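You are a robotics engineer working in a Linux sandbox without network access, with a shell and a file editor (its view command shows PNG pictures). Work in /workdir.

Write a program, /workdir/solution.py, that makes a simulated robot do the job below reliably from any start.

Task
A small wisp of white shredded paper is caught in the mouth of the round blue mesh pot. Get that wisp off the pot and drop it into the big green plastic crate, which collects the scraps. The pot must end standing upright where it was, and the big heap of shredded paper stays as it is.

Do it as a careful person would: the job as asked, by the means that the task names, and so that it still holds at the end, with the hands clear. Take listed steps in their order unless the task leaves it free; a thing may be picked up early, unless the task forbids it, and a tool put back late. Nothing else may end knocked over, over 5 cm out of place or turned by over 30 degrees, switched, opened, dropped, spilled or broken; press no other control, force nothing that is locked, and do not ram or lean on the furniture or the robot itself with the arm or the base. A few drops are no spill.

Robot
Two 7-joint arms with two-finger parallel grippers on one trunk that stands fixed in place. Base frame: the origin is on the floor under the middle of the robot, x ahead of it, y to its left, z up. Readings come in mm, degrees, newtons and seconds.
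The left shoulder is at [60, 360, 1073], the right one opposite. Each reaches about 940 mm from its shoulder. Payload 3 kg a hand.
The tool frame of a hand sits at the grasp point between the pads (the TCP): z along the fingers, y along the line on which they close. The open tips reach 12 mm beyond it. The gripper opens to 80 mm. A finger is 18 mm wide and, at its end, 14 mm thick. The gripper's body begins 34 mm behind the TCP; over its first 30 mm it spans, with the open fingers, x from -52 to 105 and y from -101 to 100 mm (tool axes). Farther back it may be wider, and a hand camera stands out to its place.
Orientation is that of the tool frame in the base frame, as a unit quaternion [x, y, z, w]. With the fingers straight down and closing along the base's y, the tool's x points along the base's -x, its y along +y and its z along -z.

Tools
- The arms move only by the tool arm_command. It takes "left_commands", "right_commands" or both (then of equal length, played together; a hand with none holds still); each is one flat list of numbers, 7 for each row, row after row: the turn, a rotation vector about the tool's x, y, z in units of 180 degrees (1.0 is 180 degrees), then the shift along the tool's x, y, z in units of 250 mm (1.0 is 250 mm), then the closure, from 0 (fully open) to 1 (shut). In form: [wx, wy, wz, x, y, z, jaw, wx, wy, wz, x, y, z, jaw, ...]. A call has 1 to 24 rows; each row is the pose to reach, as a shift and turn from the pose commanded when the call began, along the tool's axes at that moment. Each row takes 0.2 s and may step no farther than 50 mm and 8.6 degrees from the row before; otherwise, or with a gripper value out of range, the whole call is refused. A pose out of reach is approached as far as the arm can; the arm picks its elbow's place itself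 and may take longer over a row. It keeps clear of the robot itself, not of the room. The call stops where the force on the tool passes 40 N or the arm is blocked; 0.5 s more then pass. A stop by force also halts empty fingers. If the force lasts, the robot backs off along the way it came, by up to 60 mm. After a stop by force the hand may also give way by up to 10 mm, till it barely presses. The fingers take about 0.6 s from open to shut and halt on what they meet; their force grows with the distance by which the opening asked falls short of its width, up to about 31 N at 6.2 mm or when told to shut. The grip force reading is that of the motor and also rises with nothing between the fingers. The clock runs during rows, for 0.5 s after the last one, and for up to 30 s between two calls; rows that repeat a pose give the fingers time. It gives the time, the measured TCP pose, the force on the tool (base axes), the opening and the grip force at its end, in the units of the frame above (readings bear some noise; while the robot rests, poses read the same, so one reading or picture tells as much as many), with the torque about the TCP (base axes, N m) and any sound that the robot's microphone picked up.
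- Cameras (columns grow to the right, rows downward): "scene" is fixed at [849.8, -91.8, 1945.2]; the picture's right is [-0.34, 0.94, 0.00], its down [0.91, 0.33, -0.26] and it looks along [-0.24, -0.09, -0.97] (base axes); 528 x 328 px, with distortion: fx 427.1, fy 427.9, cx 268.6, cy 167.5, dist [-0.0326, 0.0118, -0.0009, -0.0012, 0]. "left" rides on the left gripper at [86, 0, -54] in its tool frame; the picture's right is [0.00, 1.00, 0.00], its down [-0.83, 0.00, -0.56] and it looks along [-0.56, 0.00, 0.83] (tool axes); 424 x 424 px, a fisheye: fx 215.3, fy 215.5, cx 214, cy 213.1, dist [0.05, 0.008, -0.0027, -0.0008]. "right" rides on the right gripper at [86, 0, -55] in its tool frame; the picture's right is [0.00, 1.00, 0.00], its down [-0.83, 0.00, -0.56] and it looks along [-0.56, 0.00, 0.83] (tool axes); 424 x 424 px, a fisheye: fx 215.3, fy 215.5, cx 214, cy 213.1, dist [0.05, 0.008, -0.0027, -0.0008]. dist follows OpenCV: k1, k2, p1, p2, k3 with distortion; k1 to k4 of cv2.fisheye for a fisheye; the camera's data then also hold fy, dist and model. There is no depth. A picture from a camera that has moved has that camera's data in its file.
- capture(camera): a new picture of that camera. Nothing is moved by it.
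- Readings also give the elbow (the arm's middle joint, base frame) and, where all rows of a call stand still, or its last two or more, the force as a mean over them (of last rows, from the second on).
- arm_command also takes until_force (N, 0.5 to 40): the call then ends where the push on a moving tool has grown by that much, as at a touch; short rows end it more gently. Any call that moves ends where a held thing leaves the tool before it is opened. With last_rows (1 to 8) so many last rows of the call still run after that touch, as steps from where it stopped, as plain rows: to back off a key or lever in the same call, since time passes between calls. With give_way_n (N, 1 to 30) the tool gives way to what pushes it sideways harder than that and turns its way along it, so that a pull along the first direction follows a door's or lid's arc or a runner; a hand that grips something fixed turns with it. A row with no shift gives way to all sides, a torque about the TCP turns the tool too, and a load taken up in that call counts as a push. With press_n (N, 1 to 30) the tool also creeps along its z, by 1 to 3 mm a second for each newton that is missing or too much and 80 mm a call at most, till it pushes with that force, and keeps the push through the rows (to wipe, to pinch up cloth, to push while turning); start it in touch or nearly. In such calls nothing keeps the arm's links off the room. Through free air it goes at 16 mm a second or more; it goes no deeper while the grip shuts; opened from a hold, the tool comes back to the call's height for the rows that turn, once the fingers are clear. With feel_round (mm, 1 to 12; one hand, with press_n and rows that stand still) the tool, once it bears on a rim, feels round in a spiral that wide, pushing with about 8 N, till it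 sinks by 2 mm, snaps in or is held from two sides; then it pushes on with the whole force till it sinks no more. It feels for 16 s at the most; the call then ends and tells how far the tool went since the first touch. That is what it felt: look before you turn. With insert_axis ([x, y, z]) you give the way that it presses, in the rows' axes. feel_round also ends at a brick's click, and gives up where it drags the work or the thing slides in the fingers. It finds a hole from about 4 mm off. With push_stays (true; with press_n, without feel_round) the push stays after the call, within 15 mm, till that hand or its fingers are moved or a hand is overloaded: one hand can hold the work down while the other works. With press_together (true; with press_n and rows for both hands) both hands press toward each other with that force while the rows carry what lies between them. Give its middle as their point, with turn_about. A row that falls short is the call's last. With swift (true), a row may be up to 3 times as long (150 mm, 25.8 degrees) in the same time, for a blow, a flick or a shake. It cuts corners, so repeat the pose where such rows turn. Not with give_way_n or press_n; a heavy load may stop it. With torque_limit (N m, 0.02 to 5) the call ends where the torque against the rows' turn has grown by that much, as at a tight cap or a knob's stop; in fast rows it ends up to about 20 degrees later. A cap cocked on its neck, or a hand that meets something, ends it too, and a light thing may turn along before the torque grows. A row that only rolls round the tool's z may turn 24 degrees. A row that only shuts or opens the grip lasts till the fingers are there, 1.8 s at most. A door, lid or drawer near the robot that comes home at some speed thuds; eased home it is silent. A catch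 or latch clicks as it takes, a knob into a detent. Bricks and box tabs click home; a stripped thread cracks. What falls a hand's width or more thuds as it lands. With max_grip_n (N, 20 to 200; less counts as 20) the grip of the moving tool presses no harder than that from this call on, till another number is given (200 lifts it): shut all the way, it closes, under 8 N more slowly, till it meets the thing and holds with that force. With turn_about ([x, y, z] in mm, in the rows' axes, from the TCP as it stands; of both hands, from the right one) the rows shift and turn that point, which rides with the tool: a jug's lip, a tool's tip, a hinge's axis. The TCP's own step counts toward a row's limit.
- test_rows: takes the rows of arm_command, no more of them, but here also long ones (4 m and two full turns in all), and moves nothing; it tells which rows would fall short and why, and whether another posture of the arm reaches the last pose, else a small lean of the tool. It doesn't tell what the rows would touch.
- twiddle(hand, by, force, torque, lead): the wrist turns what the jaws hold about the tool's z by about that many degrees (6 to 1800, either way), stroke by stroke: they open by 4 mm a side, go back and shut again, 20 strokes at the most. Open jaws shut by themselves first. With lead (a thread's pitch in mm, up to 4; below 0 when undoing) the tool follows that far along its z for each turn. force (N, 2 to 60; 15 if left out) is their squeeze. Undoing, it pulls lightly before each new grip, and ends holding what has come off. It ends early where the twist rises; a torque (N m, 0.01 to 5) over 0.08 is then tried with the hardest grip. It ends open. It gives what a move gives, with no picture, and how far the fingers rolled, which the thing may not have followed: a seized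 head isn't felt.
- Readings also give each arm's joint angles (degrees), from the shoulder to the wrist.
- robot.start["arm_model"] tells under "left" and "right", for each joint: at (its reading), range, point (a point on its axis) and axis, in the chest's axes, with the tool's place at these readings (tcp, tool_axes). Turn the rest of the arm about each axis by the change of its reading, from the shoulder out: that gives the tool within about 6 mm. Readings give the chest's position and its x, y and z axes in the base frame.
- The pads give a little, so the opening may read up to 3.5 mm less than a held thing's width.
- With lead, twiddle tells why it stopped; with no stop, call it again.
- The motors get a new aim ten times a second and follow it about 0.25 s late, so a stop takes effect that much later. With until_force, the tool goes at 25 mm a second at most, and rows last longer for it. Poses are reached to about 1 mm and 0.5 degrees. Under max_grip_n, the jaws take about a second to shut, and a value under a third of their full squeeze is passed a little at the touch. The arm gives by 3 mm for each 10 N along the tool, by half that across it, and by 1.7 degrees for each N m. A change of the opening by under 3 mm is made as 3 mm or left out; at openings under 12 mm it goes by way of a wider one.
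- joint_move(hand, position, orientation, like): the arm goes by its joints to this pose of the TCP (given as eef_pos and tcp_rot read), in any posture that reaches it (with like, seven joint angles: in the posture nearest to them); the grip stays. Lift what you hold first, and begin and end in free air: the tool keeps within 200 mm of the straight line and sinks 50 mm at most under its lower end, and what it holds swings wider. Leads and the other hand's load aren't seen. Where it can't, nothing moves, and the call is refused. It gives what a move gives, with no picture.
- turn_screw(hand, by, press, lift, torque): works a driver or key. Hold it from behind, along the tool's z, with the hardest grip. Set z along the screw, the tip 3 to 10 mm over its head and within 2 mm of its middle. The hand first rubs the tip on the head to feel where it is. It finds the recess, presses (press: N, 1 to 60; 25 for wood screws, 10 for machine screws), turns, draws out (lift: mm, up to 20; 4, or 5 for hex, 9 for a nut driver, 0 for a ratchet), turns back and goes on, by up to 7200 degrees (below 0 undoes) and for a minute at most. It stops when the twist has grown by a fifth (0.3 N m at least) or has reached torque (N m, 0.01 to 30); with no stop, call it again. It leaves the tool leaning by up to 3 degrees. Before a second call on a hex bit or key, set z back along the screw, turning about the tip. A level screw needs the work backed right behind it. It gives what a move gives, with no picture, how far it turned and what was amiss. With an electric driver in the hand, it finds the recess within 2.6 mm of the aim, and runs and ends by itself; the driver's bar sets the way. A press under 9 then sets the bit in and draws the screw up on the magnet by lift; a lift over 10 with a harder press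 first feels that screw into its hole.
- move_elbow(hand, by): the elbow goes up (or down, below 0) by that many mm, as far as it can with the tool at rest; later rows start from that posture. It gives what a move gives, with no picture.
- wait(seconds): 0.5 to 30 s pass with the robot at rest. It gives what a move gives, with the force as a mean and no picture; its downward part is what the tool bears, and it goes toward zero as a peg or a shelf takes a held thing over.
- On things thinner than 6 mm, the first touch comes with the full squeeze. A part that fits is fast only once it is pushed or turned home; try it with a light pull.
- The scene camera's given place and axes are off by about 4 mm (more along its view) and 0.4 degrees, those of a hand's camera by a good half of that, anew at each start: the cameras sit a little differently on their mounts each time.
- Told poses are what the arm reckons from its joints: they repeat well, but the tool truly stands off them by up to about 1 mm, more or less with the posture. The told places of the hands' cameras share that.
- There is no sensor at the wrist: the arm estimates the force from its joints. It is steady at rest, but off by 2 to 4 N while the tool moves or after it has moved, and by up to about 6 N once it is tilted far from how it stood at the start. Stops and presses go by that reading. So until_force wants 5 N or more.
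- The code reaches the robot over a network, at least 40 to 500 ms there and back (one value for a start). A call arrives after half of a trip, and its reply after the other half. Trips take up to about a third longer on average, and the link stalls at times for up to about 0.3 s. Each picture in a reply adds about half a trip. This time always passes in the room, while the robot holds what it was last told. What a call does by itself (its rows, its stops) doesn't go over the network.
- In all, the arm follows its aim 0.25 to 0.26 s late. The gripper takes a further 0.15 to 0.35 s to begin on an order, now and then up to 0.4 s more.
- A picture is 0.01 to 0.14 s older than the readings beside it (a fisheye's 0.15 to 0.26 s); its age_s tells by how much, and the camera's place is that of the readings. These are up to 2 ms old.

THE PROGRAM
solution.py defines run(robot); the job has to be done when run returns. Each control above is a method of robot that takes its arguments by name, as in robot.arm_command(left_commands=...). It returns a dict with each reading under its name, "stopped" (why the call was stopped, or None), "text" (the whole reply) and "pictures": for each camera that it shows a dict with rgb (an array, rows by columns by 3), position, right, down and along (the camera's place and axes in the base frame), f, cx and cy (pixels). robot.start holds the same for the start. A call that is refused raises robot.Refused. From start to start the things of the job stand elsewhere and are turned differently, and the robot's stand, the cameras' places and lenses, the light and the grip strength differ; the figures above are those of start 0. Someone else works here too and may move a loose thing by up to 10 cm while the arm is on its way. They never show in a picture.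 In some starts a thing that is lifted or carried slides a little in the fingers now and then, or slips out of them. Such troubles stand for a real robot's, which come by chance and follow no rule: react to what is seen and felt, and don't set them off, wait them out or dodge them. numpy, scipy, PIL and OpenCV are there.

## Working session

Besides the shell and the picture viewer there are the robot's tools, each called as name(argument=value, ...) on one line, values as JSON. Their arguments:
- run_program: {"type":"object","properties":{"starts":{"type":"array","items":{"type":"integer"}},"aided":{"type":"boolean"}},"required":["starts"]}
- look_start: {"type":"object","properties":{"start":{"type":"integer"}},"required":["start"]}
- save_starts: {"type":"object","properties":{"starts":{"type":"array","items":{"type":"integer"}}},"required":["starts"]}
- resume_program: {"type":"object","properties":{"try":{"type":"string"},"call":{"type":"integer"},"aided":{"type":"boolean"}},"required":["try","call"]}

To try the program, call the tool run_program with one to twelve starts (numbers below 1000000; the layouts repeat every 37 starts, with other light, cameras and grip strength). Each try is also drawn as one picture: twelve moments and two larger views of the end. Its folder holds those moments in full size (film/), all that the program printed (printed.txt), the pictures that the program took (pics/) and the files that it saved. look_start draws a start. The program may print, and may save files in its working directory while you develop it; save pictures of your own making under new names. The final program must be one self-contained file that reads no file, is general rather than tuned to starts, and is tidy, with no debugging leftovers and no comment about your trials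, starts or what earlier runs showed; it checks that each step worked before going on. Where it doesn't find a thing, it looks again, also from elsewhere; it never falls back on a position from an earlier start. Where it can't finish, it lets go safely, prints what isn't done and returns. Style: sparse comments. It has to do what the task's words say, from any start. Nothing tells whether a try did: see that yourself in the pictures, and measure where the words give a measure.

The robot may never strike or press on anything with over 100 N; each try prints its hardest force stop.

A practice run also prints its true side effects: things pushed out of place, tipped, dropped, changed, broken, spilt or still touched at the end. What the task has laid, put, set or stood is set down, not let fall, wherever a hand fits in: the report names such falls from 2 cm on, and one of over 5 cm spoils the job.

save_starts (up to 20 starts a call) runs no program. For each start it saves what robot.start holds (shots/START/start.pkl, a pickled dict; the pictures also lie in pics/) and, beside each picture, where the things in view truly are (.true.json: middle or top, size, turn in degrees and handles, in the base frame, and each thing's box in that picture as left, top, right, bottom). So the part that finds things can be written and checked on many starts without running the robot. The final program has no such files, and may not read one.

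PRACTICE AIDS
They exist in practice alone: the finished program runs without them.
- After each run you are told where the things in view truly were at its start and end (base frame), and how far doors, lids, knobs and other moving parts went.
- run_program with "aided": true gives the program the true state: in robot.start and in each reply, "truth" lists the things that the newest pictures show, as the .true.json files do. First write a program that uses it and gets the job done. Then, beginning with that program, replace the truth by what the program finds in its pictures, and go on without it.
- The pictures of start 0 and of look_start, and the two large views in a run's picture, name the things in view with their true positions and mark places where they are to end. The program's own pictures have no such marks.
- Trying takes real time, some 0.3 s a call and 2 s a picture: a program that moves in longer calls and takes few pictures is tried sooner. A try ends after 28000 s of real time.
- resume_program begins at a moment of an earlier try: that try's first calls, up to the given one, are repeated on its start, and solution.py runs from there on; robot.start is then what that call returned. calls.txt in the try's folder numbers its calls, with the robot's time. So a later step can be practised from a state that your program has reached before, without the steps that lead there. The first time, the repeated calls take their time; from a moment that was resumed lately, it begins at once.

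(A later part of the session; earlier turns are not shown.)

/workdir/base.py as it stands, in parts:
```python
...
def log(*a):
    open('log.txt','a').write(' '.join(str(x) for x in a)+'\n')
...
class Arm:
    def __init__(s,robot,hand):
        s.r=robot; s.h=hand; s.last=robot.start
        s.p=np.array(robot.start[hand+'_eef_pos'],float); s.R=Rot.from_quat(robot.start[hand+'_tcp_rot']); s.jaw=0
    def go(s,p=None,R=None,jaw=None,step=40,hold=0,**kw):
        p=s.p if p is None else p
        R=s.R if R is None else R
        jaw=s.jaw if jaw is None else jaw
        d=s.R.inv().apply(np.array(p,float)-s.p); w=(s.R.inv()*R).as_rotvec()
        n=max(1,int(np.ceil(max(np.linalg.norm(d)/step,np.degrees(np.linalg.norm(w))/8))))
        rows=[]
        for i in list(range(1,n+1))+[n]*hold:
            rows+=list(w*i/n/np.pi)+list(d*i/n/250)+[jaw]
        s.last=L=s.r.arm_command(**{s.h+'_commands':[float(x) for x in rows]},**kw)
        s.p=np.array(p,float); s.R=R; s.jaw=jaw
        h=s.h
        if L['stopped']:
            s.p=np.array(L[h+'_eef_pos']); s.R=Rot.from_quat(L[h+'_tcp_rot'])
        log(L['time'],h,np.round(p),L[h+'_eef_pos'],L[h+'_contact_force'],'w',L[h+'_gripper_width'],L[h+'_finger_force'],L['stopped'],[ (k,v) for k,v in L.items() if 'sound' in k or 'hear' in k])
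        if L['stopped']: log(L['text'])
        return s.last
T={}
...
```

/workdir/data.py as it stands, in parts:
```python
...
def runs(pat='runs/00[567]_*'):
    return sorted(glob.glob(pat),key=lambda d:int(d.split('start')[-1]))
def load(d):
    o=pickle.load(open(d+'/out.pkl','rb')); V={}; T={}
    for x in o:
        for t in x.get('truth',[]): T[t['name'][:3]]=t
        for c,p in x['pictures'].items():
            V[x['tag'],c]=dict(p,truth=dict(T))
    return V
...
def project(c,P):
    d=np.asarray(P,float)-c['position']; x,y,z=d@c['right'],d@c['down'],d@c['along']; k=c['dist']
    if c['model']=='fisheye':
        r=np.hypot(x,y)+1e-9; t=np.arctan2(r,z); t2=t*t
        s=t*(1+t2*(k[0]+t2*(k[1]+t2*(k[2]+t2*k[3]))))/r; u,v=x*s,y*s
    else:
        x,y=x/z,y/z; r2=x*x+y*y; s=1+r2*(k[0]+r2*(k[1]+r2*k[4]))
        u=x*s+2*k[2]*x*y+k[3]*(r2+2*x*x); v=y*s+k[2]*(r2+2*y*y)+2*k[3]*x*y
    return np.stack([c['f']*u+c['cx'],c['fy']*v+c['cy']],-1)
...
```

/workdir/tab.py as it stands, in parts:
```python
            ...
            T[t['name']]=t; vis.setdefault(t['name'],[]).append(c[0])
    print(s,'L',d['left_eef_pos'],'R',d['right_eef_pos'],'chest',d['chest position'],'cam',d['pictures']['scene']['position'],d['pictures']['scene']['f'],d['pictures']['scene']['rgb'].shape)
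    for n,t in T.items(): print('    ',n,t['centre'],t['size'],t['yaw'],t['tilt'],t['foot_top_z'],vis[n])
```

View /workdir/v/a.png

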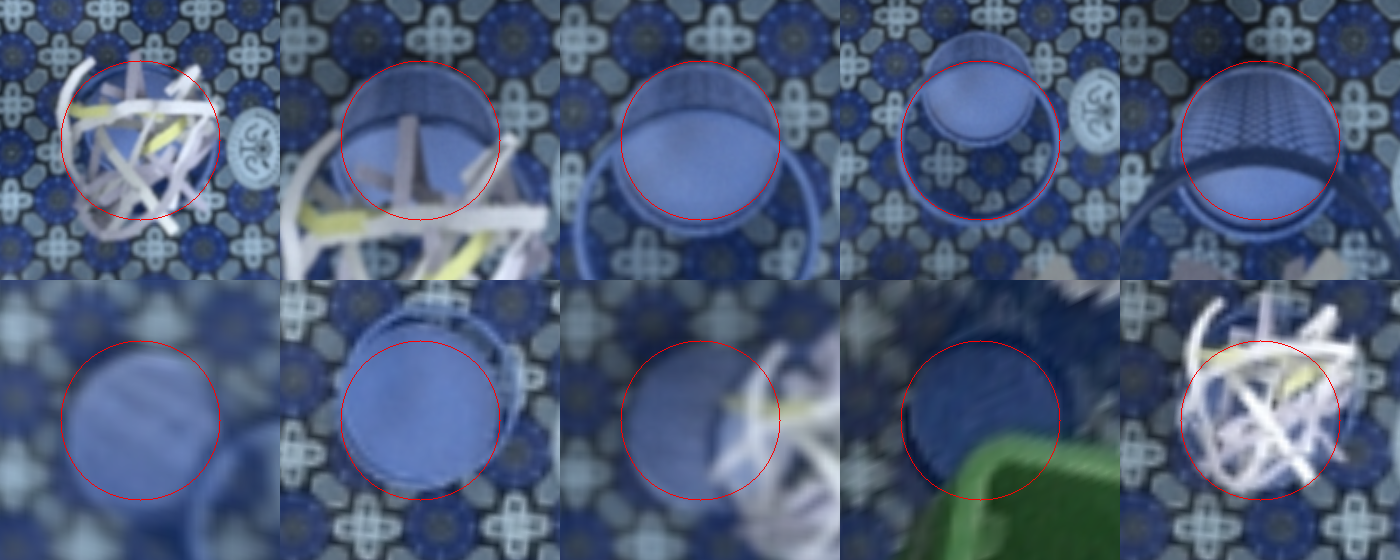

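```bash
cd /workdir; cat > solution.py <<'E'
"""Take the wisp of shredded paper off the blue mesh pot and drop it into the green crate."""
from collections import namedtuple
from itertools import combinations, product

import cv2
import numpy as np
from scipy import ndimage
from scipy.optimize import least_squares
from scipy.spatial import ConvexHull
from scipy.spatial.transform import Rotation

# Lengths in mm, angles in degrees.
CRATE_HALF = np.array([200.0, 150.0])
CRATE_HEIGHT, CRATE_WALL, CRATE_FLOOR = 170, 15, 15
POT_RADIUS, POT_HEIGHT = 40, 98
TIP = 12
HAND_CAMERA = np.array([86.0, 0.0, -54.0])
WRIST_BACK, WRIST_ASIDE, WRIST_REACH = 207, 88, 705
MARGIN = 15
RIM_GAP = 5.5
TRIES = 8
UP = np.array([0.0, 0.0, 1.0])
DOWN = Rotation.from_quat([0, 1, 0, 0])
CLOTH_TINT = np.exp([0.0, 0.14, 0.37])

Blob = namedtuple("Blob", "view rays ray spread solidity")
Wisp = namedtuple("Wisp", "centre footprint")
Plan = namedtuple("Plan", "cost pos rot")


class Setback(Exception):
    """A step went wrong and can be tried again."""


class Unfinished(Exception):
    """The job cannot be finished."""


def unit(v):
    return v / np.maximum(np.linalg.norm(v, axis=-1, keepdims=True), 1e-9)


def apart(a, b):
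    return np.linalg.norm(np.asarray(a)[..., :2] - np.asarray(b)[..., :2], axis=-1)


def direction(angle):
    return np.array([np.cos(np.radians(angle)), np.sin(np.radians(angle))])


def bearing(v):
    return np.degrees(np.arctan2(v[1], v[0]))


def grid(*axes):
    return np.stack(np.meshgrid(*axes, indexing="ij"), -1).astype(float)


def at_height(xy, z):
    return np.concatenate([xy[..., :2], np.broadcast_to(z, xy.shape[:-1])[..., None]], -1)


def attitude(yaw, lean=0.0, toward=0.0):
    """Fingers down, turned by yaw, their tips then swung by lean toward a bearing."""
    swing = Rotation.from_rotvec(np.append(direction(toward - 90) * lean, 0), degrees=True)
    return swing * Rotation.from_euler("z", yaw, degrees=True) * DOWN


def blend(a, b, shares):
    """Attitudes between a and b, never turning through the wrist's far side."""
    ends = []
    for rot in (a, b):
        fingers = rot.apply(UP)
        swing = unit(np.cross(-UP, fingers)) * np.arccos(np.clip(-fingers[2], -1, 1))
        yaw = (Rotation.from_rotvec(-swing) * rot * DOWN.inv()).as_rotvec()[2]
        ends.append(np.append(swing, yaw))
    mixed = ends[0] + np.outer(shares, ends[1] - ends[0])
    return Rotation.from_rotvec(mixed[:, :3]) * Rotation.from_rotvec(np.outer(mixed[:, 3], UP)) * DOWN


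def white_level(rgb):
    """A camera's colour cast and brightness, taken from the blue tablecloth."""
    soft = cv2.GaussianBlur(rgb.astype(np.float32), (0, 0), 4) + 2
    blueness = np.minimum(np.log(soft[..., 2] / soft[..., 0]), 2 * np.log(soft[..., 2] / soft[..., 1]))
    lit = soft.max(2) > 25
    cloth = lit & (abs(blueness - np.percentile(blueness[lit], 96) + 0.05) < 0.12)
    return np.median(soft[cloth], 0) / CLOTH_TINT


class View:
    """A picture, sorted by colour, with its camera's geometry."""

    def __init__(self, picture, white):
        self.eye = np.array(picture["position"], float)
        self.axes = np.array([picture[k] for k in ("right", "down", "along")], float)
        self.focal = np.array([picture["f"], picture.get("fy", picture["f"])], float)
        self.middle = np.array([picture["cx"], picture["cy"]], float)
        self.dist = np.array(picture.get("dist", np.zeros(5)), float)
        self.fisheye = picture.get("model") == "fisheye"
        rgb = (cv2.GaussianBlur(picture["rgb"].astype(np.float32), (0, 0), 0.8) + 2) / white
        self.warmth = np.log(rgb[..., 0] / rgb[..., 2])
        greenness = np.log(rgb[..., 1] / rgb[..., 0])
        self.pale = (self.warmth > -0.085) & (greenness < 0.07) & (rgb[..., 0] > 1.2)
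        self.green = (greenness > 0.15) & (greenness + self.warmth > 0.2) & (rgb[..., 1] > 0.35)
        self.blue = (self.warmth < -0.45) & (rgb[..., 2] > 0.7)
        bluish = (self.warmth < -0.12) & (rgb[..., 2] > 0.5)
        self.cloth = cv2.morphologyEx(bluish.astype(np.uint8), cv2.MORPH_CLOSE, np.ones((7, 7))) > 0

    def bend(self, angle):
        return np.polyval(np.append(self.dist[3::-1], 1), angle ** 2)

    def rays(self, pixels):
        flat = (np.asarray(pixels, float) - self.middle) / self.focal
        if self.fisheye:
            angle = radius = np.linalg.norm(flat, axis=1)
            for _ in range(8):
                angle = radius / self.bend(angle)
            return np.c_[unit(flat) * np.sin(angle)[:, None], np.cos(angle)] @ self.axes
        flat = cv2.undistortPoints(flat[:, None], np.eye(3), self.dist)[:, 0]
        return unit(at_height(flat, 1.0)) @ self.axes

    def pixels(self, points):
        local = (points - self.eye) @ self.axes.T
        if self.fisheye:
            angle = np.arctan2(np.linalg.norm(local[:, :2], axis=1), local[:, 2])
            angle = np.minimum(angle, np.pi / 2)
            flat = unit(local[:, :2]) * (angle * self.bend(angle))[:, None]
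        else:
            flat = cv2.projectPoints(local, np.zeros(3), np.zeros(3), np.eye(3), self.dist)[0][:, 0]
        return flat * self.focal + self.middle

    def shows(self, mask, points):
        """The mask's value where each point is seen; False outside the picture."""
        columns, rows = self.pixels(points.reshape(-1, 3)).T
        found = ndimage.map_coordinates(mask.astype(np.uint8), [rows, columns], order=0)
        return found.reshape(points.shape[:-1]) > 0

    def on_plane(self, rays, z):
        return self.eye + rays * ((z - self.eye[2]) / np.minimum(rays[..., 2:], -1e-3))

    def white_blobs(self):
        labels, _ = ndimage.label(self.pale, np.ones((3, 3)))
        blobs = []
        for label in np.flatnonzero(np.bincount(labels.ravel())[1:] >= 30) + 1:
            mask = labels == label
            if mask.mean() > 0.1 or np.median(self.warmth[mask]) > 0.12:
                continue
            pixels = np.argwhere(mask)[:, ::-1]
            rays = self.rays(pixels)
            spread = np.sqrt(abs(np.linalg.eigvalsh(np.cov(rays.T))[1:]))
            hull = cv2.contourArea(cv2.convexHull(pixels.astype(np.int32)))
            blobs.append(Blob(self, rays, unit(rays.mean(0)), spread, len(pixels) / max(hull, 1)))
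        return blobs

    def crate_outline(self):
        contours, _ = cv2.findContours(self.green.astype(np.uint8), cv2.RETR_EXTERNAL, cv2.CHAIN_APPROX_NONE)
        outline = max(contours, key=cv2.contourArea, default=None)
        if outline is None or cv2.contourArea(outline) < 1000:
            return None
        rays = self.rays(outline[:: 1 + len(outline) // 150, 0])
        rays = rays[rays[:, 2] < -0.15]
        return rays if len(rays) > 30 else None


def meeting_point(eyes, rays):
    across = [np.eye(3) - np.outer(ray, ray) for ray in rays]
    return np.linalg.lstsq(sum(across), sum(m @ eye for m, eye in zip(across, eyes)), rcond=None)[0]


def could_be_wisp(blob, point):
    offset = point - blob.view.eye
    distance = offset @ blob.ray
    narrow, wide = blob.spread * distance
    return np.linalg.norm(offset - distance * blob.ray) < 10 + 0.01 * distance and 6.5 < narrow and 12 < wide < 32


def sight_wisps(views):
    """White things of the wisp's size that at least two views agree on: (centre, blobs)."""
    blobs = [blob for view in views for blob in view.white_blobs()]
    found = []
    for a, b in combinations(blobs, 2):
        if a.view is b.view or a.ray @ b.ray > np.cos(np.radians(8)):
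            continue
        point = meeting_point([a.view.eye, b.view.eye], [a.ray, b.ray])
        if could_be_wisp(a, point) and could_be_wisp(b, point):
            seen = [blob for blob in blobs if could_be_wisp(blob, point)]
            point = meeting_point([blob.view.eye for blob in seen], [blob.ray for blob in seen])
            if all(np.linalg.norm(point - other) > 30 for other, _ in found):
                found.append((point, seen))
    return found


def sight_pot(views, near, table):
    """The middle of the pot's plain blue bottom, or None."""
    step = 2
    offsets = grid(*[np.arange(-190, 191, step)] * 2)
    points = at_height(near[:2] + offsets, table + 4)
    votes = np.zeros(offsets.shape[:2], np.float32)
    for view in views:
        blue = view.shows(view.blue, points)
        votes += blue
        votes -= 1.5 * (view.shows(view.cloth & ~view.pale, points) & ~blue)
    disc = apart(grid(*[np.arange(-POT_RADIUS, POT_RADIUS + 1, step)] * 2), [0, 0]) <= POT_RADIUS
    score = cv2.filter2D(votes, -1, (disc / disc.sum()).astype(np.float32), borderType=cv2.BORDER_CONSTANT)
    best = np.unravel_index(score.argmax(), score.shape)
    return points[best][:2] if score[best] > 0.3 else None


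def bare_cloth(views, xy, table):
    points = at_height(xy, table)
    return np.any([view.shows(view.cloth, points) for view in views], 0)


class Crate:
    def __init__(self, x, y, yaw, table):
        self.centre, self.yaw, self.table = np.array([x, y]), yaw, table
        self.rim = table + CRATE_HEIGHT
        self.axes = np.array([direction(yaw), direction(yaw + 90)])
        self.corners = self.centre + (grid([-1, 1], [-1, 1]).reshape(4, 2) * CRATE_HALF) @ self.axes

    def outside(self, points):
        """Level distance from the outer walls, negative within them."""
        beyond = abs((points[..., :2] - self.centre) @ self.axes.T) - CRATE_HALF
        return np.linalg.norm(np.maximum(beyond, 0), axis=-1) + np.minimum(beyond.max(-1), 0)

    def holds(self, point):
        return self.outside(point) < -25 and self.table < point[2] < self.rim - 40

    def shift_from(self, other):
        return apart(self.corners[:, None], other.corners).min(1).max()

    def misfit(self, view, outline):
        """How far each outline ray passes outside the silhouette, in about mm."""
        feet = view.on_plane(unit(at_height(self.corners, self.table) - view.eye), self.rim)
        sides = ConvexHull(np.vstack([self.corners, feet[:, :2]]), qhull_options="QJ").equations
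        points = view.on_plane(outline, self.rim)
        return (points[:, :2] @ sides[:, :2].T + sides[:, 2]).max(1) * np.sqrt(-outline[:, 2])


def sight_crate(views, table=None):
    """Fit the crate to its green outlines, with the table's height if that is not known; or None."""
    outlines = [(view, rays) for view in views if (rays := view.crate_outline()) is not None]
    if len(outlines) < (2 if table is None else 1):
        return None
    if table is None:
        middle = meeting_point([view.eye for view, _ in outlines], [unit(rays.mean(0)) for _, rays in outlines])
        height, known = [middle[2] - CRATE_HEIGHT * 0.6], []
    else:
        middle = np.median([view.on_plane(unit(rays.mean(0)), table + 100) for view, rays in outlines], 0)
        height, known = [], [table]

    def misfits(pose):
        crate = Crate(*pose, *known)
        gaps = np.concatenate([crate.misfit(view, rays) for view, rays in outlines])
        # Outline inside the silhouette may just be something in front of the crate.
        return np.where(gaps > 0, gaps, 6 * np.tanh(gaps / 6))

    fits = [least_squares(misfits, [*middle[:2], yaw, *height], loss="soft_l1", f_scale=3, max_nfev=40)
            for yaw in range(0, 180, 30)]
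    best = min(fits, key=lambda fit: fit.cost)
    if np.mean(abs(best.fun) < 5) < 0.4 or np.mean(best.fun > 15) > 0.05:
        return None
    return Crate(*best.x, *known)


class Arm:
    """One arm, moved in straight lines."""

    FINGERS = np.vstack([grid([-9, 9], np.linspace(-half, half, 7), [z]).reshape(-1, 3)
                         for half, z in ((54, TIP), (68, -12))])
    BODY = grid(np.linspace(-52, 105, 7), np.linspace(-101, 101, 8), [-34, -60, -85, -110]).reshape(-1, 3)

    def __init__(self, robot, side):
        self.robot, self.side = robot, side
        self.shoulder = np.add(robot.start["chest position"], robot.start["arm_model"][side]["point"][0])
        self.jaw = 0.0
        self.read(robot.start)

    def read(self, reply):
        self.pos = np.array(reply[self.side + "_eef_pos"], float)
        self.rot = Rotation.from_quat(reply[self.side + "_tcp_rot"])
        self.opening = reply[self.side + "_gripper_width"]

    def heading(self, point):
        return bearing(point[:2] - self.shoulder[:2])

    def wrist(self, pos, rot):
        fingers = rot.apply(UP)
        back = self.shoulder - pos
        return pos - WRIST_BACK * fingers + WRIST_ASIDE * unit(back - (back @ fingers)[..., None] * fingers)

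    def reaches(self, pos, rot):
        return np.linalg.norm(self.wrist(pos, rot) - self.shoulder, axis=-1) < WRIST_REACH

    def shape(self, pos, rot):
        """The open hand, the wrist and the forearm as balls: offsets from the TCP, and radii."""
        hand = rot.apply(np.vstack([self.FINGERS, self.BODY]))
        neck = rot.apply(np.outer([-140, -190, -240], UP))
        wrist = self.wrist(pos, rot)
        forearm = wrist - pos + np.outer([0, 70, 140, 210], unit(self.shoulder - wrist))
        return np.vstack([hand, neck, forearm]), np.repeat([0, 55, 65], [len(hand), len(neck), len(forearm)])

    def play(self, rows, **options):
        """Send rows of (position, attitude, jaw); gives why the call stopped, if it did."""
        back = self.rot.inv()
        numbers = [float(n) for pos, rot, jaw in rows
                   for n in (*(back * rot).as_rotvec() / np.pi, *back.apply(pos - self.pos) / 250, jaw)]
        reply = self.robot.arm_command(**{self.side + "_commands": numbers}, **options)
        self.read(reply)
        return reply["stopped"]

    def move(self, pos, rot=None, step=35, **options):
        rot = self.rot if rot is None else rot
        path = blend(self.rot, rot, np.linspace(0, 1, 11))
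        turn = 10 * np.degrees((path[:-1].inv() * path[1:]).magnitude().max())
        count = int(max(np.linalg.norm(pos - self.pos) / step, turn / 7)) + 1
        shares = np.append(np.arange(1, count + 1) / count, 1)
        rows = [(self.pos + share * (pos - self.pos), turned, self.jaw)
                for share, turned in zip(shares, blend(self.rot, rot, shares))]
        for first in range(0, len(rows), 22):
            part = rows[first:first + 22]
            stopped = self.play(part, **options)
            end, turned, _ = part[-1]
            if stopped or np.linalg.norm(self.pos - end) > 5 or (self.rot.inv() * turned).magnitude() > 0.025:
                raise Setback(f"the {self.side} hand stopped short ({stopped or 'out of reach'})")

    def grip(self, jaw, rows=3):
        steps = np.append(np.linspace(self.jaw, jaw, rows + 1)[1:], [jaw] * 3)
        self.jaw = jaw
        return self.play([(self.pos, self.rot, step) for step in steps])

    def touch_down(self, depth):
        """Creep straight down; tells whether the fingers met something."""
        rows = [(self.pos - UP * depth * share, self.rot, self.jaw) for share in np.linspace(0, 1, 25)[1:]]
        return bool(self.play(rows, until_force=6))


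class Job:
    def __init__(self, robot):
        self.robot = robot
        self.arms = [Arm(robot, "left"), Arm(robot, "right")]
        self.arm = self.arms[0]
        self.white = {name: white_level(picture["rgb"]) for name, picture in robot.start["pictures"].items()}
        self.crate = self.table = self.pot = self.pot_home = self.last_place = None
        self.table_felt = False
        self.views = []

    def view(self, camera):
        picture = self.robot.capture(camera=camera)["pictures"][camera]
        if camera not in self.white:
            self.white[camera] = white_level(picture["rgb"])
        return View(picture, self.white[camera])

    def look_round(self):
        """New pictures from all cameras; renews the crate's place and tells whether it was seen."""
        self.views = [self.view(camera) for camera in ("scene", "left", "right")]
        crate = sight_crate(self.views, self.table)
        if crate:
            self.crate, self.table = crate, crate.table
        if self.pot is not None:
            self.track_pot(self.views)
        return crate is not None

    def track_pot(self, views):
        pot = sight_pot(views, self.pot, self.table)
        if pot is not None:
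            self.pot = pot
        return pot is not None

    def outlooks(self):
        """Look from here, then with the arms out of the way, then from several places over the table."""
        yield self.look_round()
        for arm in self.arms:
            self.park(arm)
        yield self.look_round()
        for x, y in ((520, 200), (520, -200), (680, 50), (680, -200), (620, 400)):
            self.use(self.arms[y < 0])
            self.travel(self.arm, np.array([x, y, self.arm.shoulder[2] + 100]), attitude(0))
            yield self.look_round()

    def safe_height(self, arm, rot):
        """The TCP height at which hand and wisp pass over everything on the table."""
        if self.crate is None:
            return arm.shoulder[2]
        offsets, radii = arm.shape(arm.pos, rot)
        return self.crate.rim + 35 + max(30, (radii - offsets[:, 2]).max())

    def travel(self, arm, pos, rot, step=35):
        """Up, across and, if pos is higher than that, on to it; ends above anything lower."""
        safe = max(self.safe_height(arm, turned) for turned in blend(arm.rot, rot, np.linspace(0, 1, 5)))
        if arm.pos[2] < safe - 5:
            arm.move(at_height(arm.pos, safe), step=20)
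        arm.move(at_height(pos, max(pos[2], safe)), rot, step)

    def park(self, arm):
        place = arm.shoulder + [340, 160 * np.sign(arm.shoulder[1]), 150]
        if np.linalg.norm(arm.pos - place) > 10:
            self.travel(arm, place, attitude(0))

    def use(self, arm):
        self.arm = arm
        self.park(self.arms[arm is self.arms[0]])

    def lowest(self, arm, spots, rot):
        """The lowest TCP height over each spot at which the arm clears the crate's walls and the pot."""
        offsets, radii = arm.shape(at_height(spots.mean(0), self.table + 80), rot)
        xy = spots[:, None] + offsets[:, :2]
        at_wall = abs(self.crate.outside(xy) + CRATE_WALL / 2) < CRATE_WALL / 2 + MARGIN + radii
        ground = np.where(at_wall, self.crate.rim + 10, self.table + 2)
        at_pot = apart(xy, self.pot) < POT_RADIUS + MARGIN + radii
        ground = np.where(at_pot, np.maximum(ground, self.table + POT_HEIGHT + RIM_GAP), ground)
        return (ground + radii - offsets[:, 2]).max(1)

    def clutter(self, arm, pos, rot):
        """The share of the hand's low parts that would not be over bare cloth."""
        points = pos + arm.shape(pos, rot)[0]
        return np.mean((points[:, 2] < self.table + CRATE_HEIGHT) & ~bare_cloth(self.views, points, self.table))

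    def within_reach(self, arm, pos, rot):
        return arm.reaches(pos, rot) & arm.reaches(at_height(pos, self.safe_height(arm, rot)), rot)

    def free_spot(self, arm, near):
        """A pose with the fingertips on bare cloth and room for the hand."""
        spots = (self.pot + grid(*[np.arange(-300, 301, 25)] * 2)).reshape(-1, 2)
        spots = spots[(self.crate.outside(spots) > 130) & (apart(spots, self.pot) > 150)]
        for spot in spots[np.argsort(apart(spots, near))]:
            pos, rot = at_height(spot, self.table + TIP), attitude(arm.heading(spot))
            if (self.within_reach(arm, pos, rot) and self.lowest(arm, spot[None], rot)[0] < pos[2] + 5
                    and self.clutter(arm, pos, rot) < 0.01):
                return pos, rot
        raise Unfinished("there is no free spot on the table")

    def hover(self, plan):
        """Go above the pose that plan() gives, planning anew while things are being moved."""
        for _ in range(4):
            crate, pot = self.crate, self.pot
            pos, rot = plan()
            self.travel(self.arm, pos, rot, step=25)
            if self.look_round() and self.crate.shift_from(crate) < 12 and apart(self.pot, pot) < 20:
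                return pos
        raise Setback("the crate or the pot is not seen at rest")

    def feel_table(self):
        """The cameras give heights to some mm only; passing just over the pot's rim needs better."""
        arm = self.arm
        pos = self.hover(lambda: self.free_spot(arm, self.pot))
        arm.move(pos + 70 * UP, step=20)
        arm.move(pos + 22 * UP, step=5, until_force=10)
        touched = arm.touch_down(40)
        table = arm.pos[2] - TIP
        arm.move(pos + 70 * UP, step=20)
        if not touched or abs(table - self.table) > 15:
            raise Setback("the table was not felt where it is seen")
        self.table, self.table_felt = table, True
        self.crate = Crate(*self.crate.centre, self.crate.yaw, table)

    def plan_grasp(self, arm, wisp):
        """Across the wisp's narrow side, leaning only about the closing line; None if nothing fits."""
        plans = []
        for turn in range(-110, 111, 5):
            yaw = arm.heading(wisp.centre) + turn
            axes = np.array([direction(yaw), direction(yaw + 90)])
            along, across = axes @ wisp.footprint.T
            middle = np.percentile(along, [2, 98]).mean()
            strip = across[abs(along - middle) < 14]
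            edges = np.percentile(strip if len(strip) else across, [0.5, 99.5])
            spot = np.array([middle, edges.mean()]) @ axes
            for lean in (0, -12, 12, -24, 24, -36, 36):
                rot = attitude(yaw, lean, yaw)
                pos = at_height(spot, max(self.lowest(arm, spot[None], rot)[0], wisp.centre[2] - 15))
                if pos[2] < wisp.centre[2] + 24 and self.within_reach(arm, pos, rot):
                    cost = np.ptp(edges) + 0.1 * np.ptp(across) + 0.4 * abs(lean) + 0.02 * abs(turn)
                    plans.append(Plan(cost + pos[2] + 60 * self.clutter(arm, pos, rot), pos, rot))
        return min(plans, key=lambda plan: plan.cost, default=None)

    def plan_drop(self, arm):
        """As deep in the crate and as far from its walls as the arm gets; None if it is out of reach."""
        crate = self.crate
        spots = crate.centre + grid(np.linspace(-120, 120, 17), np.linspace(-70, 70, 11)).reshape(-1, 2) @ crate.axes
        heading = arm.heading(crate.centre)
        plans = []
        for turn, lean in product(range(-105, 106, 15), (0, 10, 20, 30, 40, 50)):
            rot = attitude(heading + turn, lean, heading)
            poses = at_height(spots, np.maximum(self.lowest(arm, spots, rot), self.table + CRATE_FLOOR + 35))
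            effort = 0.5 * lean + 6 * np.degrees(0.01 * (arm.rot.inv() * rot).magnitude())
            costs = poses[:, 2] + effort + 0.6 * crate.outside(spots) + 0.05 * apart(spots, arm.pos)
            costs[~self.within_reach(arm, poses, rot)] = np.inf
            if np.isfinite(costs.min()):
                plans.append(Plan(costs.min(), poses[costs.argmin()], rot))
        return min(plans, key=lambda plan: plan.cost, default=None)

    def choose_arm(self, centre):
        disc = Wisp(centre, centre[:2] + 35 * direction(np.arange(0, 360, 5)).T)

        def cost(arm):
            grasp = self.plan_grasp(arm, disc)
            if grasp is None:
                return 1e6 + apart(centre, arm.shoulder)
            return grasp.cost + 0.05 * apart(centre, arm.shoulder) + (0 if self.plan_drop(arm) else 100)

        self.use(min(self.arms, key=cost))

    def examine(self, guess):
        """Look at a white thing from straight above and from beside that; the wisp, or None."""
        arm, views = self.arm, []
        heading = arm.heading(guess)
        yaw = heading + np.clip((bearing(self.crate.centre - guess[:2]) - heading + 180) % 360 - 180, -100, 100)
        for aside in (0, 100):
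            for lean in range(0, 51, 10):
                rot = attitude(yaw, lean, heading)
                spot = guess[:2] - aside * direction(yaw) - rot.apply(HAND_CAMERA)[:2]
                pos = at_height(spot, max(guess[2] + 135, self.safe_height(arm, rot)))
                if arm.reaches(pos, rot):
                    break
            else:
                return None
            self.travel(arm, pos, rot)
            views.append(self.view(arm.side))
        self.look_round()
        self.views += views
        for centre, blobs in sorted(sight_wisps(views), key=lambda found: apart(found[0], guess)):
            if apart(centre, guess) < 130 and blobs[0].solidity < 0.85 and centre[2] > self.table - 10:
                return Wisp(centre, views[0].on_plane(blobs[0].rays, centre[2])[:, :2])
        return None

    def find_pot_under_wisp(self):
        for seen in self.outlooks():
            for centre, _ in sight_wisps(self.views) if seen else []:
                pot = sight_pot(self.views, centre, self.table)
                if pot is not None and apart(pot, centre) < 35 and abs(centre[2] - self.table - POT_HEIGHT) < 45:
                    self.pot, self.last_place = pot, centre
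                    return
        raise Unfinished("the crate, or the pot with the wisp, was not found")

    def find_wisp(self):
        """The wisp wherever it lies now; None if that is in the crate."""
        for _ in self.outlooks():
            places = [centre for centre, _ in sight_wisps(self.views)
                      if self.table - 15 < centre[2] < self.crate.rim + 40 and apart(centre, self.last_place) < 300]
            if any(map(self.crate.holds, places)) and all(apart(place, self.pot) > 50 for place in places):
                return None
            for place in sorted(places, key=lambda place: apart(place, self.last_place))[:2]:
                self.choose_arm(place)
                if not self.table_felt:
                    self.feel_table()
                wisp = self.examine(place)
                if wisp and apart(wisp.centre, place) > 30:
                    wisp = self.examine(wisp.centre)
                if wisp:
                    self.last_place = wisp.centre
                    return None if self.crate.holds(wisp.centre) else wisp
        raise Unfinished("the wisp is nowhere to be seen")

    def holding(self):
        arm = self.arm
        if arm.jaw < 1:
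            return False
        if arm.opening > 0.6:
            return True
        view = self.view(arm.side)
        beside_pads = arm.pos + arm.rot.apply(grid(range(20, 36, 3), range(-15, 16, 3), [0, 5]).reshape(-1, 3))
        return view.shows(view.pale, beside_pads).mean() > 0.25

    def pick(self, wisp):
        arm = self.arm
        plan = self.plan_grasp(arm, wisp)
        if plan is None:
            raise Setback("the hand has no room to take the wisp")
        self.travel(arm, plan.pos, plan.rot)
        arm.move(plan.pos + 55 * UP, plan.rot, step=15)

        view = self.view(arm.side)
        around = wisp.centre + at_height(grid(*[range(-60, 61, 2)] * 2), 0.0)
        paper = around[view.shows(view.pale, around) & (apart(around, wisp.centre) < 60)]
        if len(paper) < 150 or apart(paper.mean(0), wisp.footprint.mean(0)) > 12:
            raise Setback("the wisp has been moved")
        on_pot = self.track_pot([view]) and apart(self.pot, wisp.centre) < 60
        if self.pot_home is None:
            self.pot_home = self.pot

        arm.move(plan.pos, plan.rot, step=5, until_force=8)
        arm.grip(0.25)
        if arm.opening > 70:
            arm.grip(0.0)
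            raise Setback("the fingers met something firm")
        arm.grip(1.0, rows=5)
        arm.move(plan.pos + 25 * UP, step=4)
        stood = self.pot
        if on_pot and (not self.track_pot([self.view(arm.side)]) or apart(self.pot, stood) > 9):
            self.pot = stood
            arm.move(plan.pos, step=3)
            arm.grip(0.0)
            raise Setback("the pot came along with the wisp")
        self.rise()
        if not self.holding():
            raise Setback("the fingers came up empty")

    def drop_pose(self):
        if not self.holding():
            raise Setback("the wisp slipped out of the fingers")
        plan = self.plan_drop(self.arm)
        if plan is None:
            self.set_down()
            raise Setback("the crate is out of this arm's reach")
        return plan.pos, plan.rot

    def deliver(self):
        arm = self.arm
        self.look_round()
        pos = self.hover(self.drop_pose)
        self.last_place = pos
        if not self.holding():
            raise Setback("the wisp slipped out of the fingers")
        arm.move(pos, step=5, until_force=10)
        arm.grip(0.0, rows=5)
        self.rise()

    def set_down(self):
        """Lay the held wisp on the table, as near to the other arm as there is room."""
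        arm = self.arm
        other = self.arms[arm is self.arms[0]]
        self.last_place = self.hover(lambda: self.free_spot(arm, other.shoulder))
        arm.move(self.last_place + 20 * UP, step=5, until_force=10)
        arm.grip(0.0, rows=5)

    def rise(self):
        arm = self.arm
        safe = self.safe_height(arm, arm.rot)
        if arm.pos[2] < safe - 5:
            arm.move(at_height(arm.pos, safe), step=20)

    def check_pot(self):
        for _ in self.outlooks():
            if self.track_pot(self.views):
                if self.pot_home is not None and apart(self.pot, self.pot_home) > 45:
                    raise Unfinished("the wisp is in the crate, but the pot is not where it stood")
                return
        raise Unfinished("the wisp is in the crate, but the pot is not seen standing")

    def do(self):
        for _ in range(TRIES):
            try:
                if self.pot is None:
                    self.find_pot_under_wisp()
                self.rise()
                if not self.holding():
                    if self.arm.jaw > 0:
                        self.arm.grip(0.0)
                    wisp = self.find_wisp()
                    if wisp is None:
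                        self.park(self.arm)
                        return self.check_pot()
                    self.pick(wisp)
                self.deliver()
            except Setback as setback:
                print("Trying again:", setback)
        raise Unfinished("the wisp is not in the crate")

    def let_go(self):
        steps = (lambda: self.holding() and self.set_down(), lambda: self.arm.grip(0.0), self.rise)
        for step in steps:
            try:
                step()
            except (Setback, Unfinished, self.robot.Refused) as trouble:
                print("While letting go:", trouble)


def run(robot):
    job = Job(robot)
    try:
        job.do()
        print("Done: the wisp lies in the crate and the pot stands in its place.")
    except (Unfinished, robot.Refused) as reason:
        job.let_go()
        print("Not done:", reason)
E
cat > t5.py <<'E'
import time,sys
from data import load,runs,shot
import numpy as np, solution as S
np.set_printoptions(precision=1,suppress=True,linewidth=220)
def cerr(c,t):
    if c is None: return [np.nan]*4
    return [*(c.centre-t['centre'][:2]),(c.yaw-t['yaw']+90)%180-90,c.table-760]
E={}
for d in runs():
    V=load(d); W={c:S.white_level(V['start',c]['rgb']) for c in('scene','left','right')}
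    v={k:S.View(p,W[k[1]]) for k,p in V.items()}; T=V['top','left']['truth']
    st=[v['start',c] for c in W]
    t0=time.time(); c=S.sight_crate(st); E.setdefault('crate0',[]).append(cerr(c,T['del'])+[time.time()-t0])
    for k in('up','over'):
        E.setdefault('crate '+k,[]).append(cerr(S.sight_crate([v[k,'scene'],v[k,'left'],v['parked','right']],760),T['del']))
    f=S.sight_wisps(st); g=[x for x in f if np.linalg.norm(x[0]-T['wis']['centre'])<30]
    E.setdefault('wisp0',[]).append([*(g[0][0]-T['wis']['centre']),len(g[0][1]),len(f)] if g else [np.nan]*5)
    p=S.sight_pot(st,np.array(T['wis']['centre']),c.table); E.setdefault('pot0',[]).append(p-T['pen']['centre'][:2] if p is not None else [np.nan]*2)
    for k in('mid','low','lift','up','end'):
        p=S.sight_pot([v[k,'left']],np.array(T['wis']['centre']),760); E.setdefault('pot '+k,[]).append(p-T['pen']['centre'][:2] if p is not None else [np.nan]*2)
    f=S.sight_wisps([v['top','left'],v['mid','left']]); g=[x for x in f if np.linalg.norm(x[0]-T['wis']['centre'])<30]
    E.setdefault('wisp near',[]).append([*(g[0][0]-T['wis']['centre']),100*g[0][1][0].solidity,*(g[0][1][0].spread*190),len(f)] if g else [np.nan]*7)
    w=V['out','left']['truth']['wis']['centre']
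    f=S.sight_wisps([v['out','left'],v['over','scene'],v['end','right']]); g=[x for x in f if np.linalg.norm(x[0]-w)<30]
    E.setdefault('wisp crate',[]).append([*(g[0][0]-w),len(g[0][1]),len(f)] if g else [np.nan]*5)
    f=S.sight_wisps([v['end',c] for c in W]); g=[x for x in f if np.linalg.norm(x[0]-w)<30]
    E.setdefault('wisp end',[]).append([*(g[0][0]-w),len(g[0][1]),len(f)] if g else [np.nan]*5)
for k,a in E.items():
    a=np.array(a,float); print(k,'missing',list(np.flatnonzero(np.isnan(a[:,0]))+1),'mean',np.nanmean(a,0),'sd',np.nanstd(a,0),'min',np.nanmin(a,0),'max',np.nanmax(a,0))
E
time python3 t5.py 2>&1 | sed 's/np.int64//g'
```

```text
/workdir/t5.py:29: RuntimeWarning: Mean of empty slice
  a=np.array(a,float); print(k,'missing',list(np.flatnonzero(np.isnan(a[:,0]))+1),'mean',np.nanmean(a,0),'sd',np.nanstd(a,0),'min',np.nanmin(a,0),'max',np.nanmax(a,0))
numpy/lib/_nanfunctions_impl.py:2015: RuntimeWarning: Degrees of freedom <= 0 for slice.
  var = nanvar(a, axis=axis, dtype=dtype, out=out, ddof=ddof,
/workdir/t5.py:29: RuntimeWarning: All-NaN slice encountered
  a=np.array(a,float); print(k,'missing',list(np.flatnonzero(np.isnan(a[:,0]))+1),'mean',np.nanmean(a,0),'sd',np.nanstd(a,0),'min',np.nanmin(a,0),'max',np.nanmax(a,0))
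crate0 missing [] mean [-14.3  17.6  10.1  65.3   0.5] sd [ 35.6  41.1  34.4 128.7   0.1] min [-138.5   -9.3  -89.5  -11.7    0.4] max [ 11.2 155.4  89.9 355.6   0.8]
crate up missing [] mean [-0.2 -1.3 -0.   0. ] sd [4.4 5.3 0.7 0. ] min [-11.9 -10.   -1.4   0. ] max [ 9.3 10.   1.8  0. ]
crate over missing [] mean [ 1.   0.4 -0.   0. ] sd [3.  3.3 0.7 0. ] min [-5.  -6.3 -1.4  0. ] max [ 7.1 10.   1.9  0. ]
wisp0 missing [(17), (26)] mean [-2.7 -2.2  6.9  2.8  1.6] sd [3.2 2.9 6.  0.4 0.6] min [-8.4 -8.3 -6.1  2.   1. ] max [ 3.1  3.2 23.3  3.   4. ]
pot0 missing [(4), (5), (6), (8), (13), (14), (15), (19), (20), (25), (27), (29), (30), (35)] mean [3.5 4.1] sd [20.1 36.3] min [-20. -34.] max [ 60. 120.]
pot mid missing [(1), (2), (3), (4), (5), (6), (7), (8), (9), (10), (11), (12), (13), (14), (15), (16), (17), (18), (19), (20), (21), (22), (23), (24), (25), (26), (27), (28), (29), (30), (31), (32), (33), (34), (35), (36)] mean [nan nan] sd [nan nan] min [nan nan] max [nan nan]
pot low missing [(2), (3), (11), (30), (32), (35)] mean [ 0.1 -2.3] sd [1.9 2. ] min [-4. -6.] max [4. 2.]
pot lift missing [] mean [ 0.2 -3.2] sd [2.7 2.6] min [ -4. -10.] max [10.  2.]
pot up missing [] mean [  7.1 -11.9] sd [11.3 11.5] min [ -4. -34.] max [26.  0.]
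pot end missing [(2), (4), (7), (8), (10), (11), (15), (17), (21), (22), (23), (24), (26), (27), (28), (29), (31), (34), (36)] mean [ 27.1 -41.5] sd [14.3 17.2] min [ 10. -88.] max [76. -8.]
wisp near missing [] mean [-1.3  0.4  5.4 57.1 19.1 20.9  1. ] sd [1.7 2.8 5.6 2.1 0.5 0.6 0. ] min [ -6.8  -6.7 -10.8  52.2  17.1  18.1   1. ] max [ 1.4  6.4 16.4 62.7 19.9 21.9  1. ]
wisp crate missing [(2), (3), (4), (5), (8), (9), (12), (13), (14), (17), (18), (19), (20), (23), (24), (27), (28), (29), (33), (34), (35)] mean [ 2.3 -3.2 -7.1  2.   2. ] sd [4.1 3.2 5.8 0.  0.6] min [ -5.8 -12.9 -17.8   2.    1. ] max [11.5  1.4  5.2  2.   3. ]
wisp end missing [(2), (3), (4), (5), (8), (12), (13), (14), (17), (18), (19), (20), (23), (27), (28), (29), (33), (34), (35)] mean [ 1.5 -3.4 -3.2  2.   1.9] sd [ 4.5  5.  10.8  0.   0.6] min [ -7.8  -9.7 -19.4   2.    1. ] max [ 9.3 11.3 18.   2.   3. ]
real	1m12.976s
user	1m10.168s
sys	0m0.980s
```

```bash
cd /workdir; cat > t6.py <<'E'
from data import load,runs,shot
import numpy as np, solution as S, cv2
from scipy import ndimage
from scipy.optimize import least_squares
np.set_printoptions(precision=2,suppress=True,linewidth=220)
E={}; fits=[]
for i,d in enumerate(runs(),1):
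    V=load(d); W={c:S.white_level(V['start',c]['rgb']) for c in('scene','left','right')}
    v={k:S.View(p,W[k[1]]) for k,p in V.items()}; T=V['top','left']['truth']
    if i in(17,26):
        for c in W:
            x=v['start',c]; w=np.array(T['wis']['centre']); u=x.pixels(w[None])[0].astype(int)
            print(i,c,u,[(b.spread*np.linalg.norm(w-x.eye),b.solidity,len(b.rays)) for b in x.white_blobs() if b.ray@S.unit(w-x.eye)>0.995], x.warmth[u[1]-4:u[1]+5,u[0]-4:u[0]+5].mean() if u[0]<420 else None)
    pot=np.array(T['pen']['centre'][:2]); g=S.grid(*[np.arange(-130,131,3)]*2).reshape(-1,2); r=np.hypot(*g.T)
    for k in [('start','left'),('start','scene'),('start','right'),('hi','left'),('mid','left'),('low','left'),('lift','left'),('up','left'),('end','left'),('end','scene'),('end','right')]:
        x=v[k]; P=S.at_height(pot+g,764.); uv=x.pixels(P); wv=ndimage.map_coordinates(x.warmth,uv.T[::-1],order=1); ok=~x.shows(x.pale|x.green,P)&x.shows(np.ones_like(x.pale),P)
        a=wv[ok&(r<33)]; b=wv[ok&(r>60)]
        if len(a)>40: E.setdefault(k,[]).append([len(a)/(r<33).sum(),*np.percentile(a,[10,50,90]),*np.percentile(b,[10,30,50,90])])
    t=T['del']; cr=S.Crate(*t['centre'][:2],t['yaw'],760)
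    fits.append((cr,[(v[k],v[k].crate_outline()) for k in [('start','left'),('start','right'),('parked','right'),('out','left'),('end','scene')]]))
for k,a in E.items(): a=np.array(a); print(k,len(a),np.median(a,0),'max of medians',a[:,2].max(), 'p90max',a[:,3].max())
from scipy.spatial import ConvexHull
def res(p):
    out=[]
    for cr,ol in fits:
        sq=S.grid([-1,1],[-1,1]).reshape(4,2)
        def rr(half,c): return np.vstack([sq*(half-[c,0]),sq*(half-[0,c]),sq*(half-c*0.293)])
        top=cr.centre+rr(np.array([200.,150])+p[0],p[2])@cr.axes; bot=cr.centre+rr(np.array([200.,150])+p[1],p[2])@cr.axes
        for x,o in ol:
            if o is None: continue
            feet=x.on_plane(S.unit(S.at_height(bot,760.)-x.eye),930+p[3]); eq=ConvexHull(np.vstack([top,feet[:,:2]])).equations
            gp=(x.on_plane(o,930+p[3])[:,:2]@eq[:,:2].T+eq[:,2]).max(1)*np.sqrt(-o[:,2]); out.append(gp)
    return np.concatenate(out)
f=least_squares(res,[0,-5,10,0],loss='cauchy',f_scale=3,diff_step=None); print(f.x, np.percentile(f.fun,[10,25,50,75,90]))
E
python3 t6.py
```

```text
17 scene [163 182] [(array([18.79, 19.62]), 0.7267002518891688, 577)] 0.03429833588457488
17 left [213 219] [(array([15.77, 19.94]), 0.7978082191780822, 728)] -0.07165776547203596
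17 right [397 184] [(array([ 7.34, 11.65]), 0.7288135593220338, 86)] -0.08693395447186153
26 scene [343 133] [(array([14.72, 17.67]), 0.9121813031161473, 161)] -0.0684116714109226
26 left [183 179] [(array([16.28, 19.75]), 0.7926322043969103, 667)] -0.022834601754583198
26 right [368 234] [(array([13.45, 15.94]), 0.8529076396807298, 374)] -0.04456771766844952
('start', 'left') 36 [ 0.87 -0.52 -0.42 -0.17 -0.73 -0.53 -0.33 -0.19] max of medians -0.20221180255962856 p90max -0.10561055802575547
('start', 'scene') 36 [ 0.59 -0.74 -0.38 -0.1  -0.7  -0.52 -0.32 -0.19] max of medians -0.13461093657884676 p90max -0.09000452357657723
('start', 'right') 36 [ 1.   -0.98 -0.92 -0.88 -0.71 -0.53 -0.36 -0.21] max of medians -0.367730210281774 p90max -0.19436793033316532
('hi', 'left') 36 [ 0.96 -0.61 -0.53 -0.21 -0.77 -0.52 -0.29 -0.18] max of medians -0.4624054967311119 p90max -0.15397764796608227
('mid', 'left') 36 [ 0.82 -0.63 -0.49 -0.14 -0.82 -0.53 -0.28 -0.18] max of medians -0.404336613919856 p90max -0.11095551739695224
('low', 'left') 36 [ 0.93 -0.68 -0.54 -0.35 -0.84 -0.53 -0.27 -0.17] max of medians -0.5070438492418917 p90max -0.18927322616914702
('lift', 'left') 36 [ 1.   -0.76 -0.55 -0.48 -0.85 -0.55 -0.28 -0.17] max of medians -0.5109255935812286 p90max -0.36353544129443716
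('up', 'left') 36 [ 1.   -0.6  -0.5  -0.45 -0.83 -0.56 -0.3  -0.18] max of medians -0.4641583394586677 p90max -0.3861945427338348
('end', 'left') 36 [ 1.   -0.47 -0.4  -0.37 -0.69 -0.53 -0.37 -0.2 ] max of medians -0.3280011430430403 p90max -0.2858710569891066
('end', 'scene') 36 [ 1.   -0.73 -0.66 -0.62 -0.7  -0.53 -0.33 -0.19] max of medians -0.47199518640116456 p90max -0.44052152011570317
('end', 'right') 32 [ 1.   -0.93 -0.88 -0.84 -0.73 -0.54 -0.42 -0.24] max of medians -0.32043619632872644 p90max -0.13390486647181676
[-0.96 -6.02 10.81 -4.14] [-34.59  -4.33  -0.73   1.89   4.01]
```

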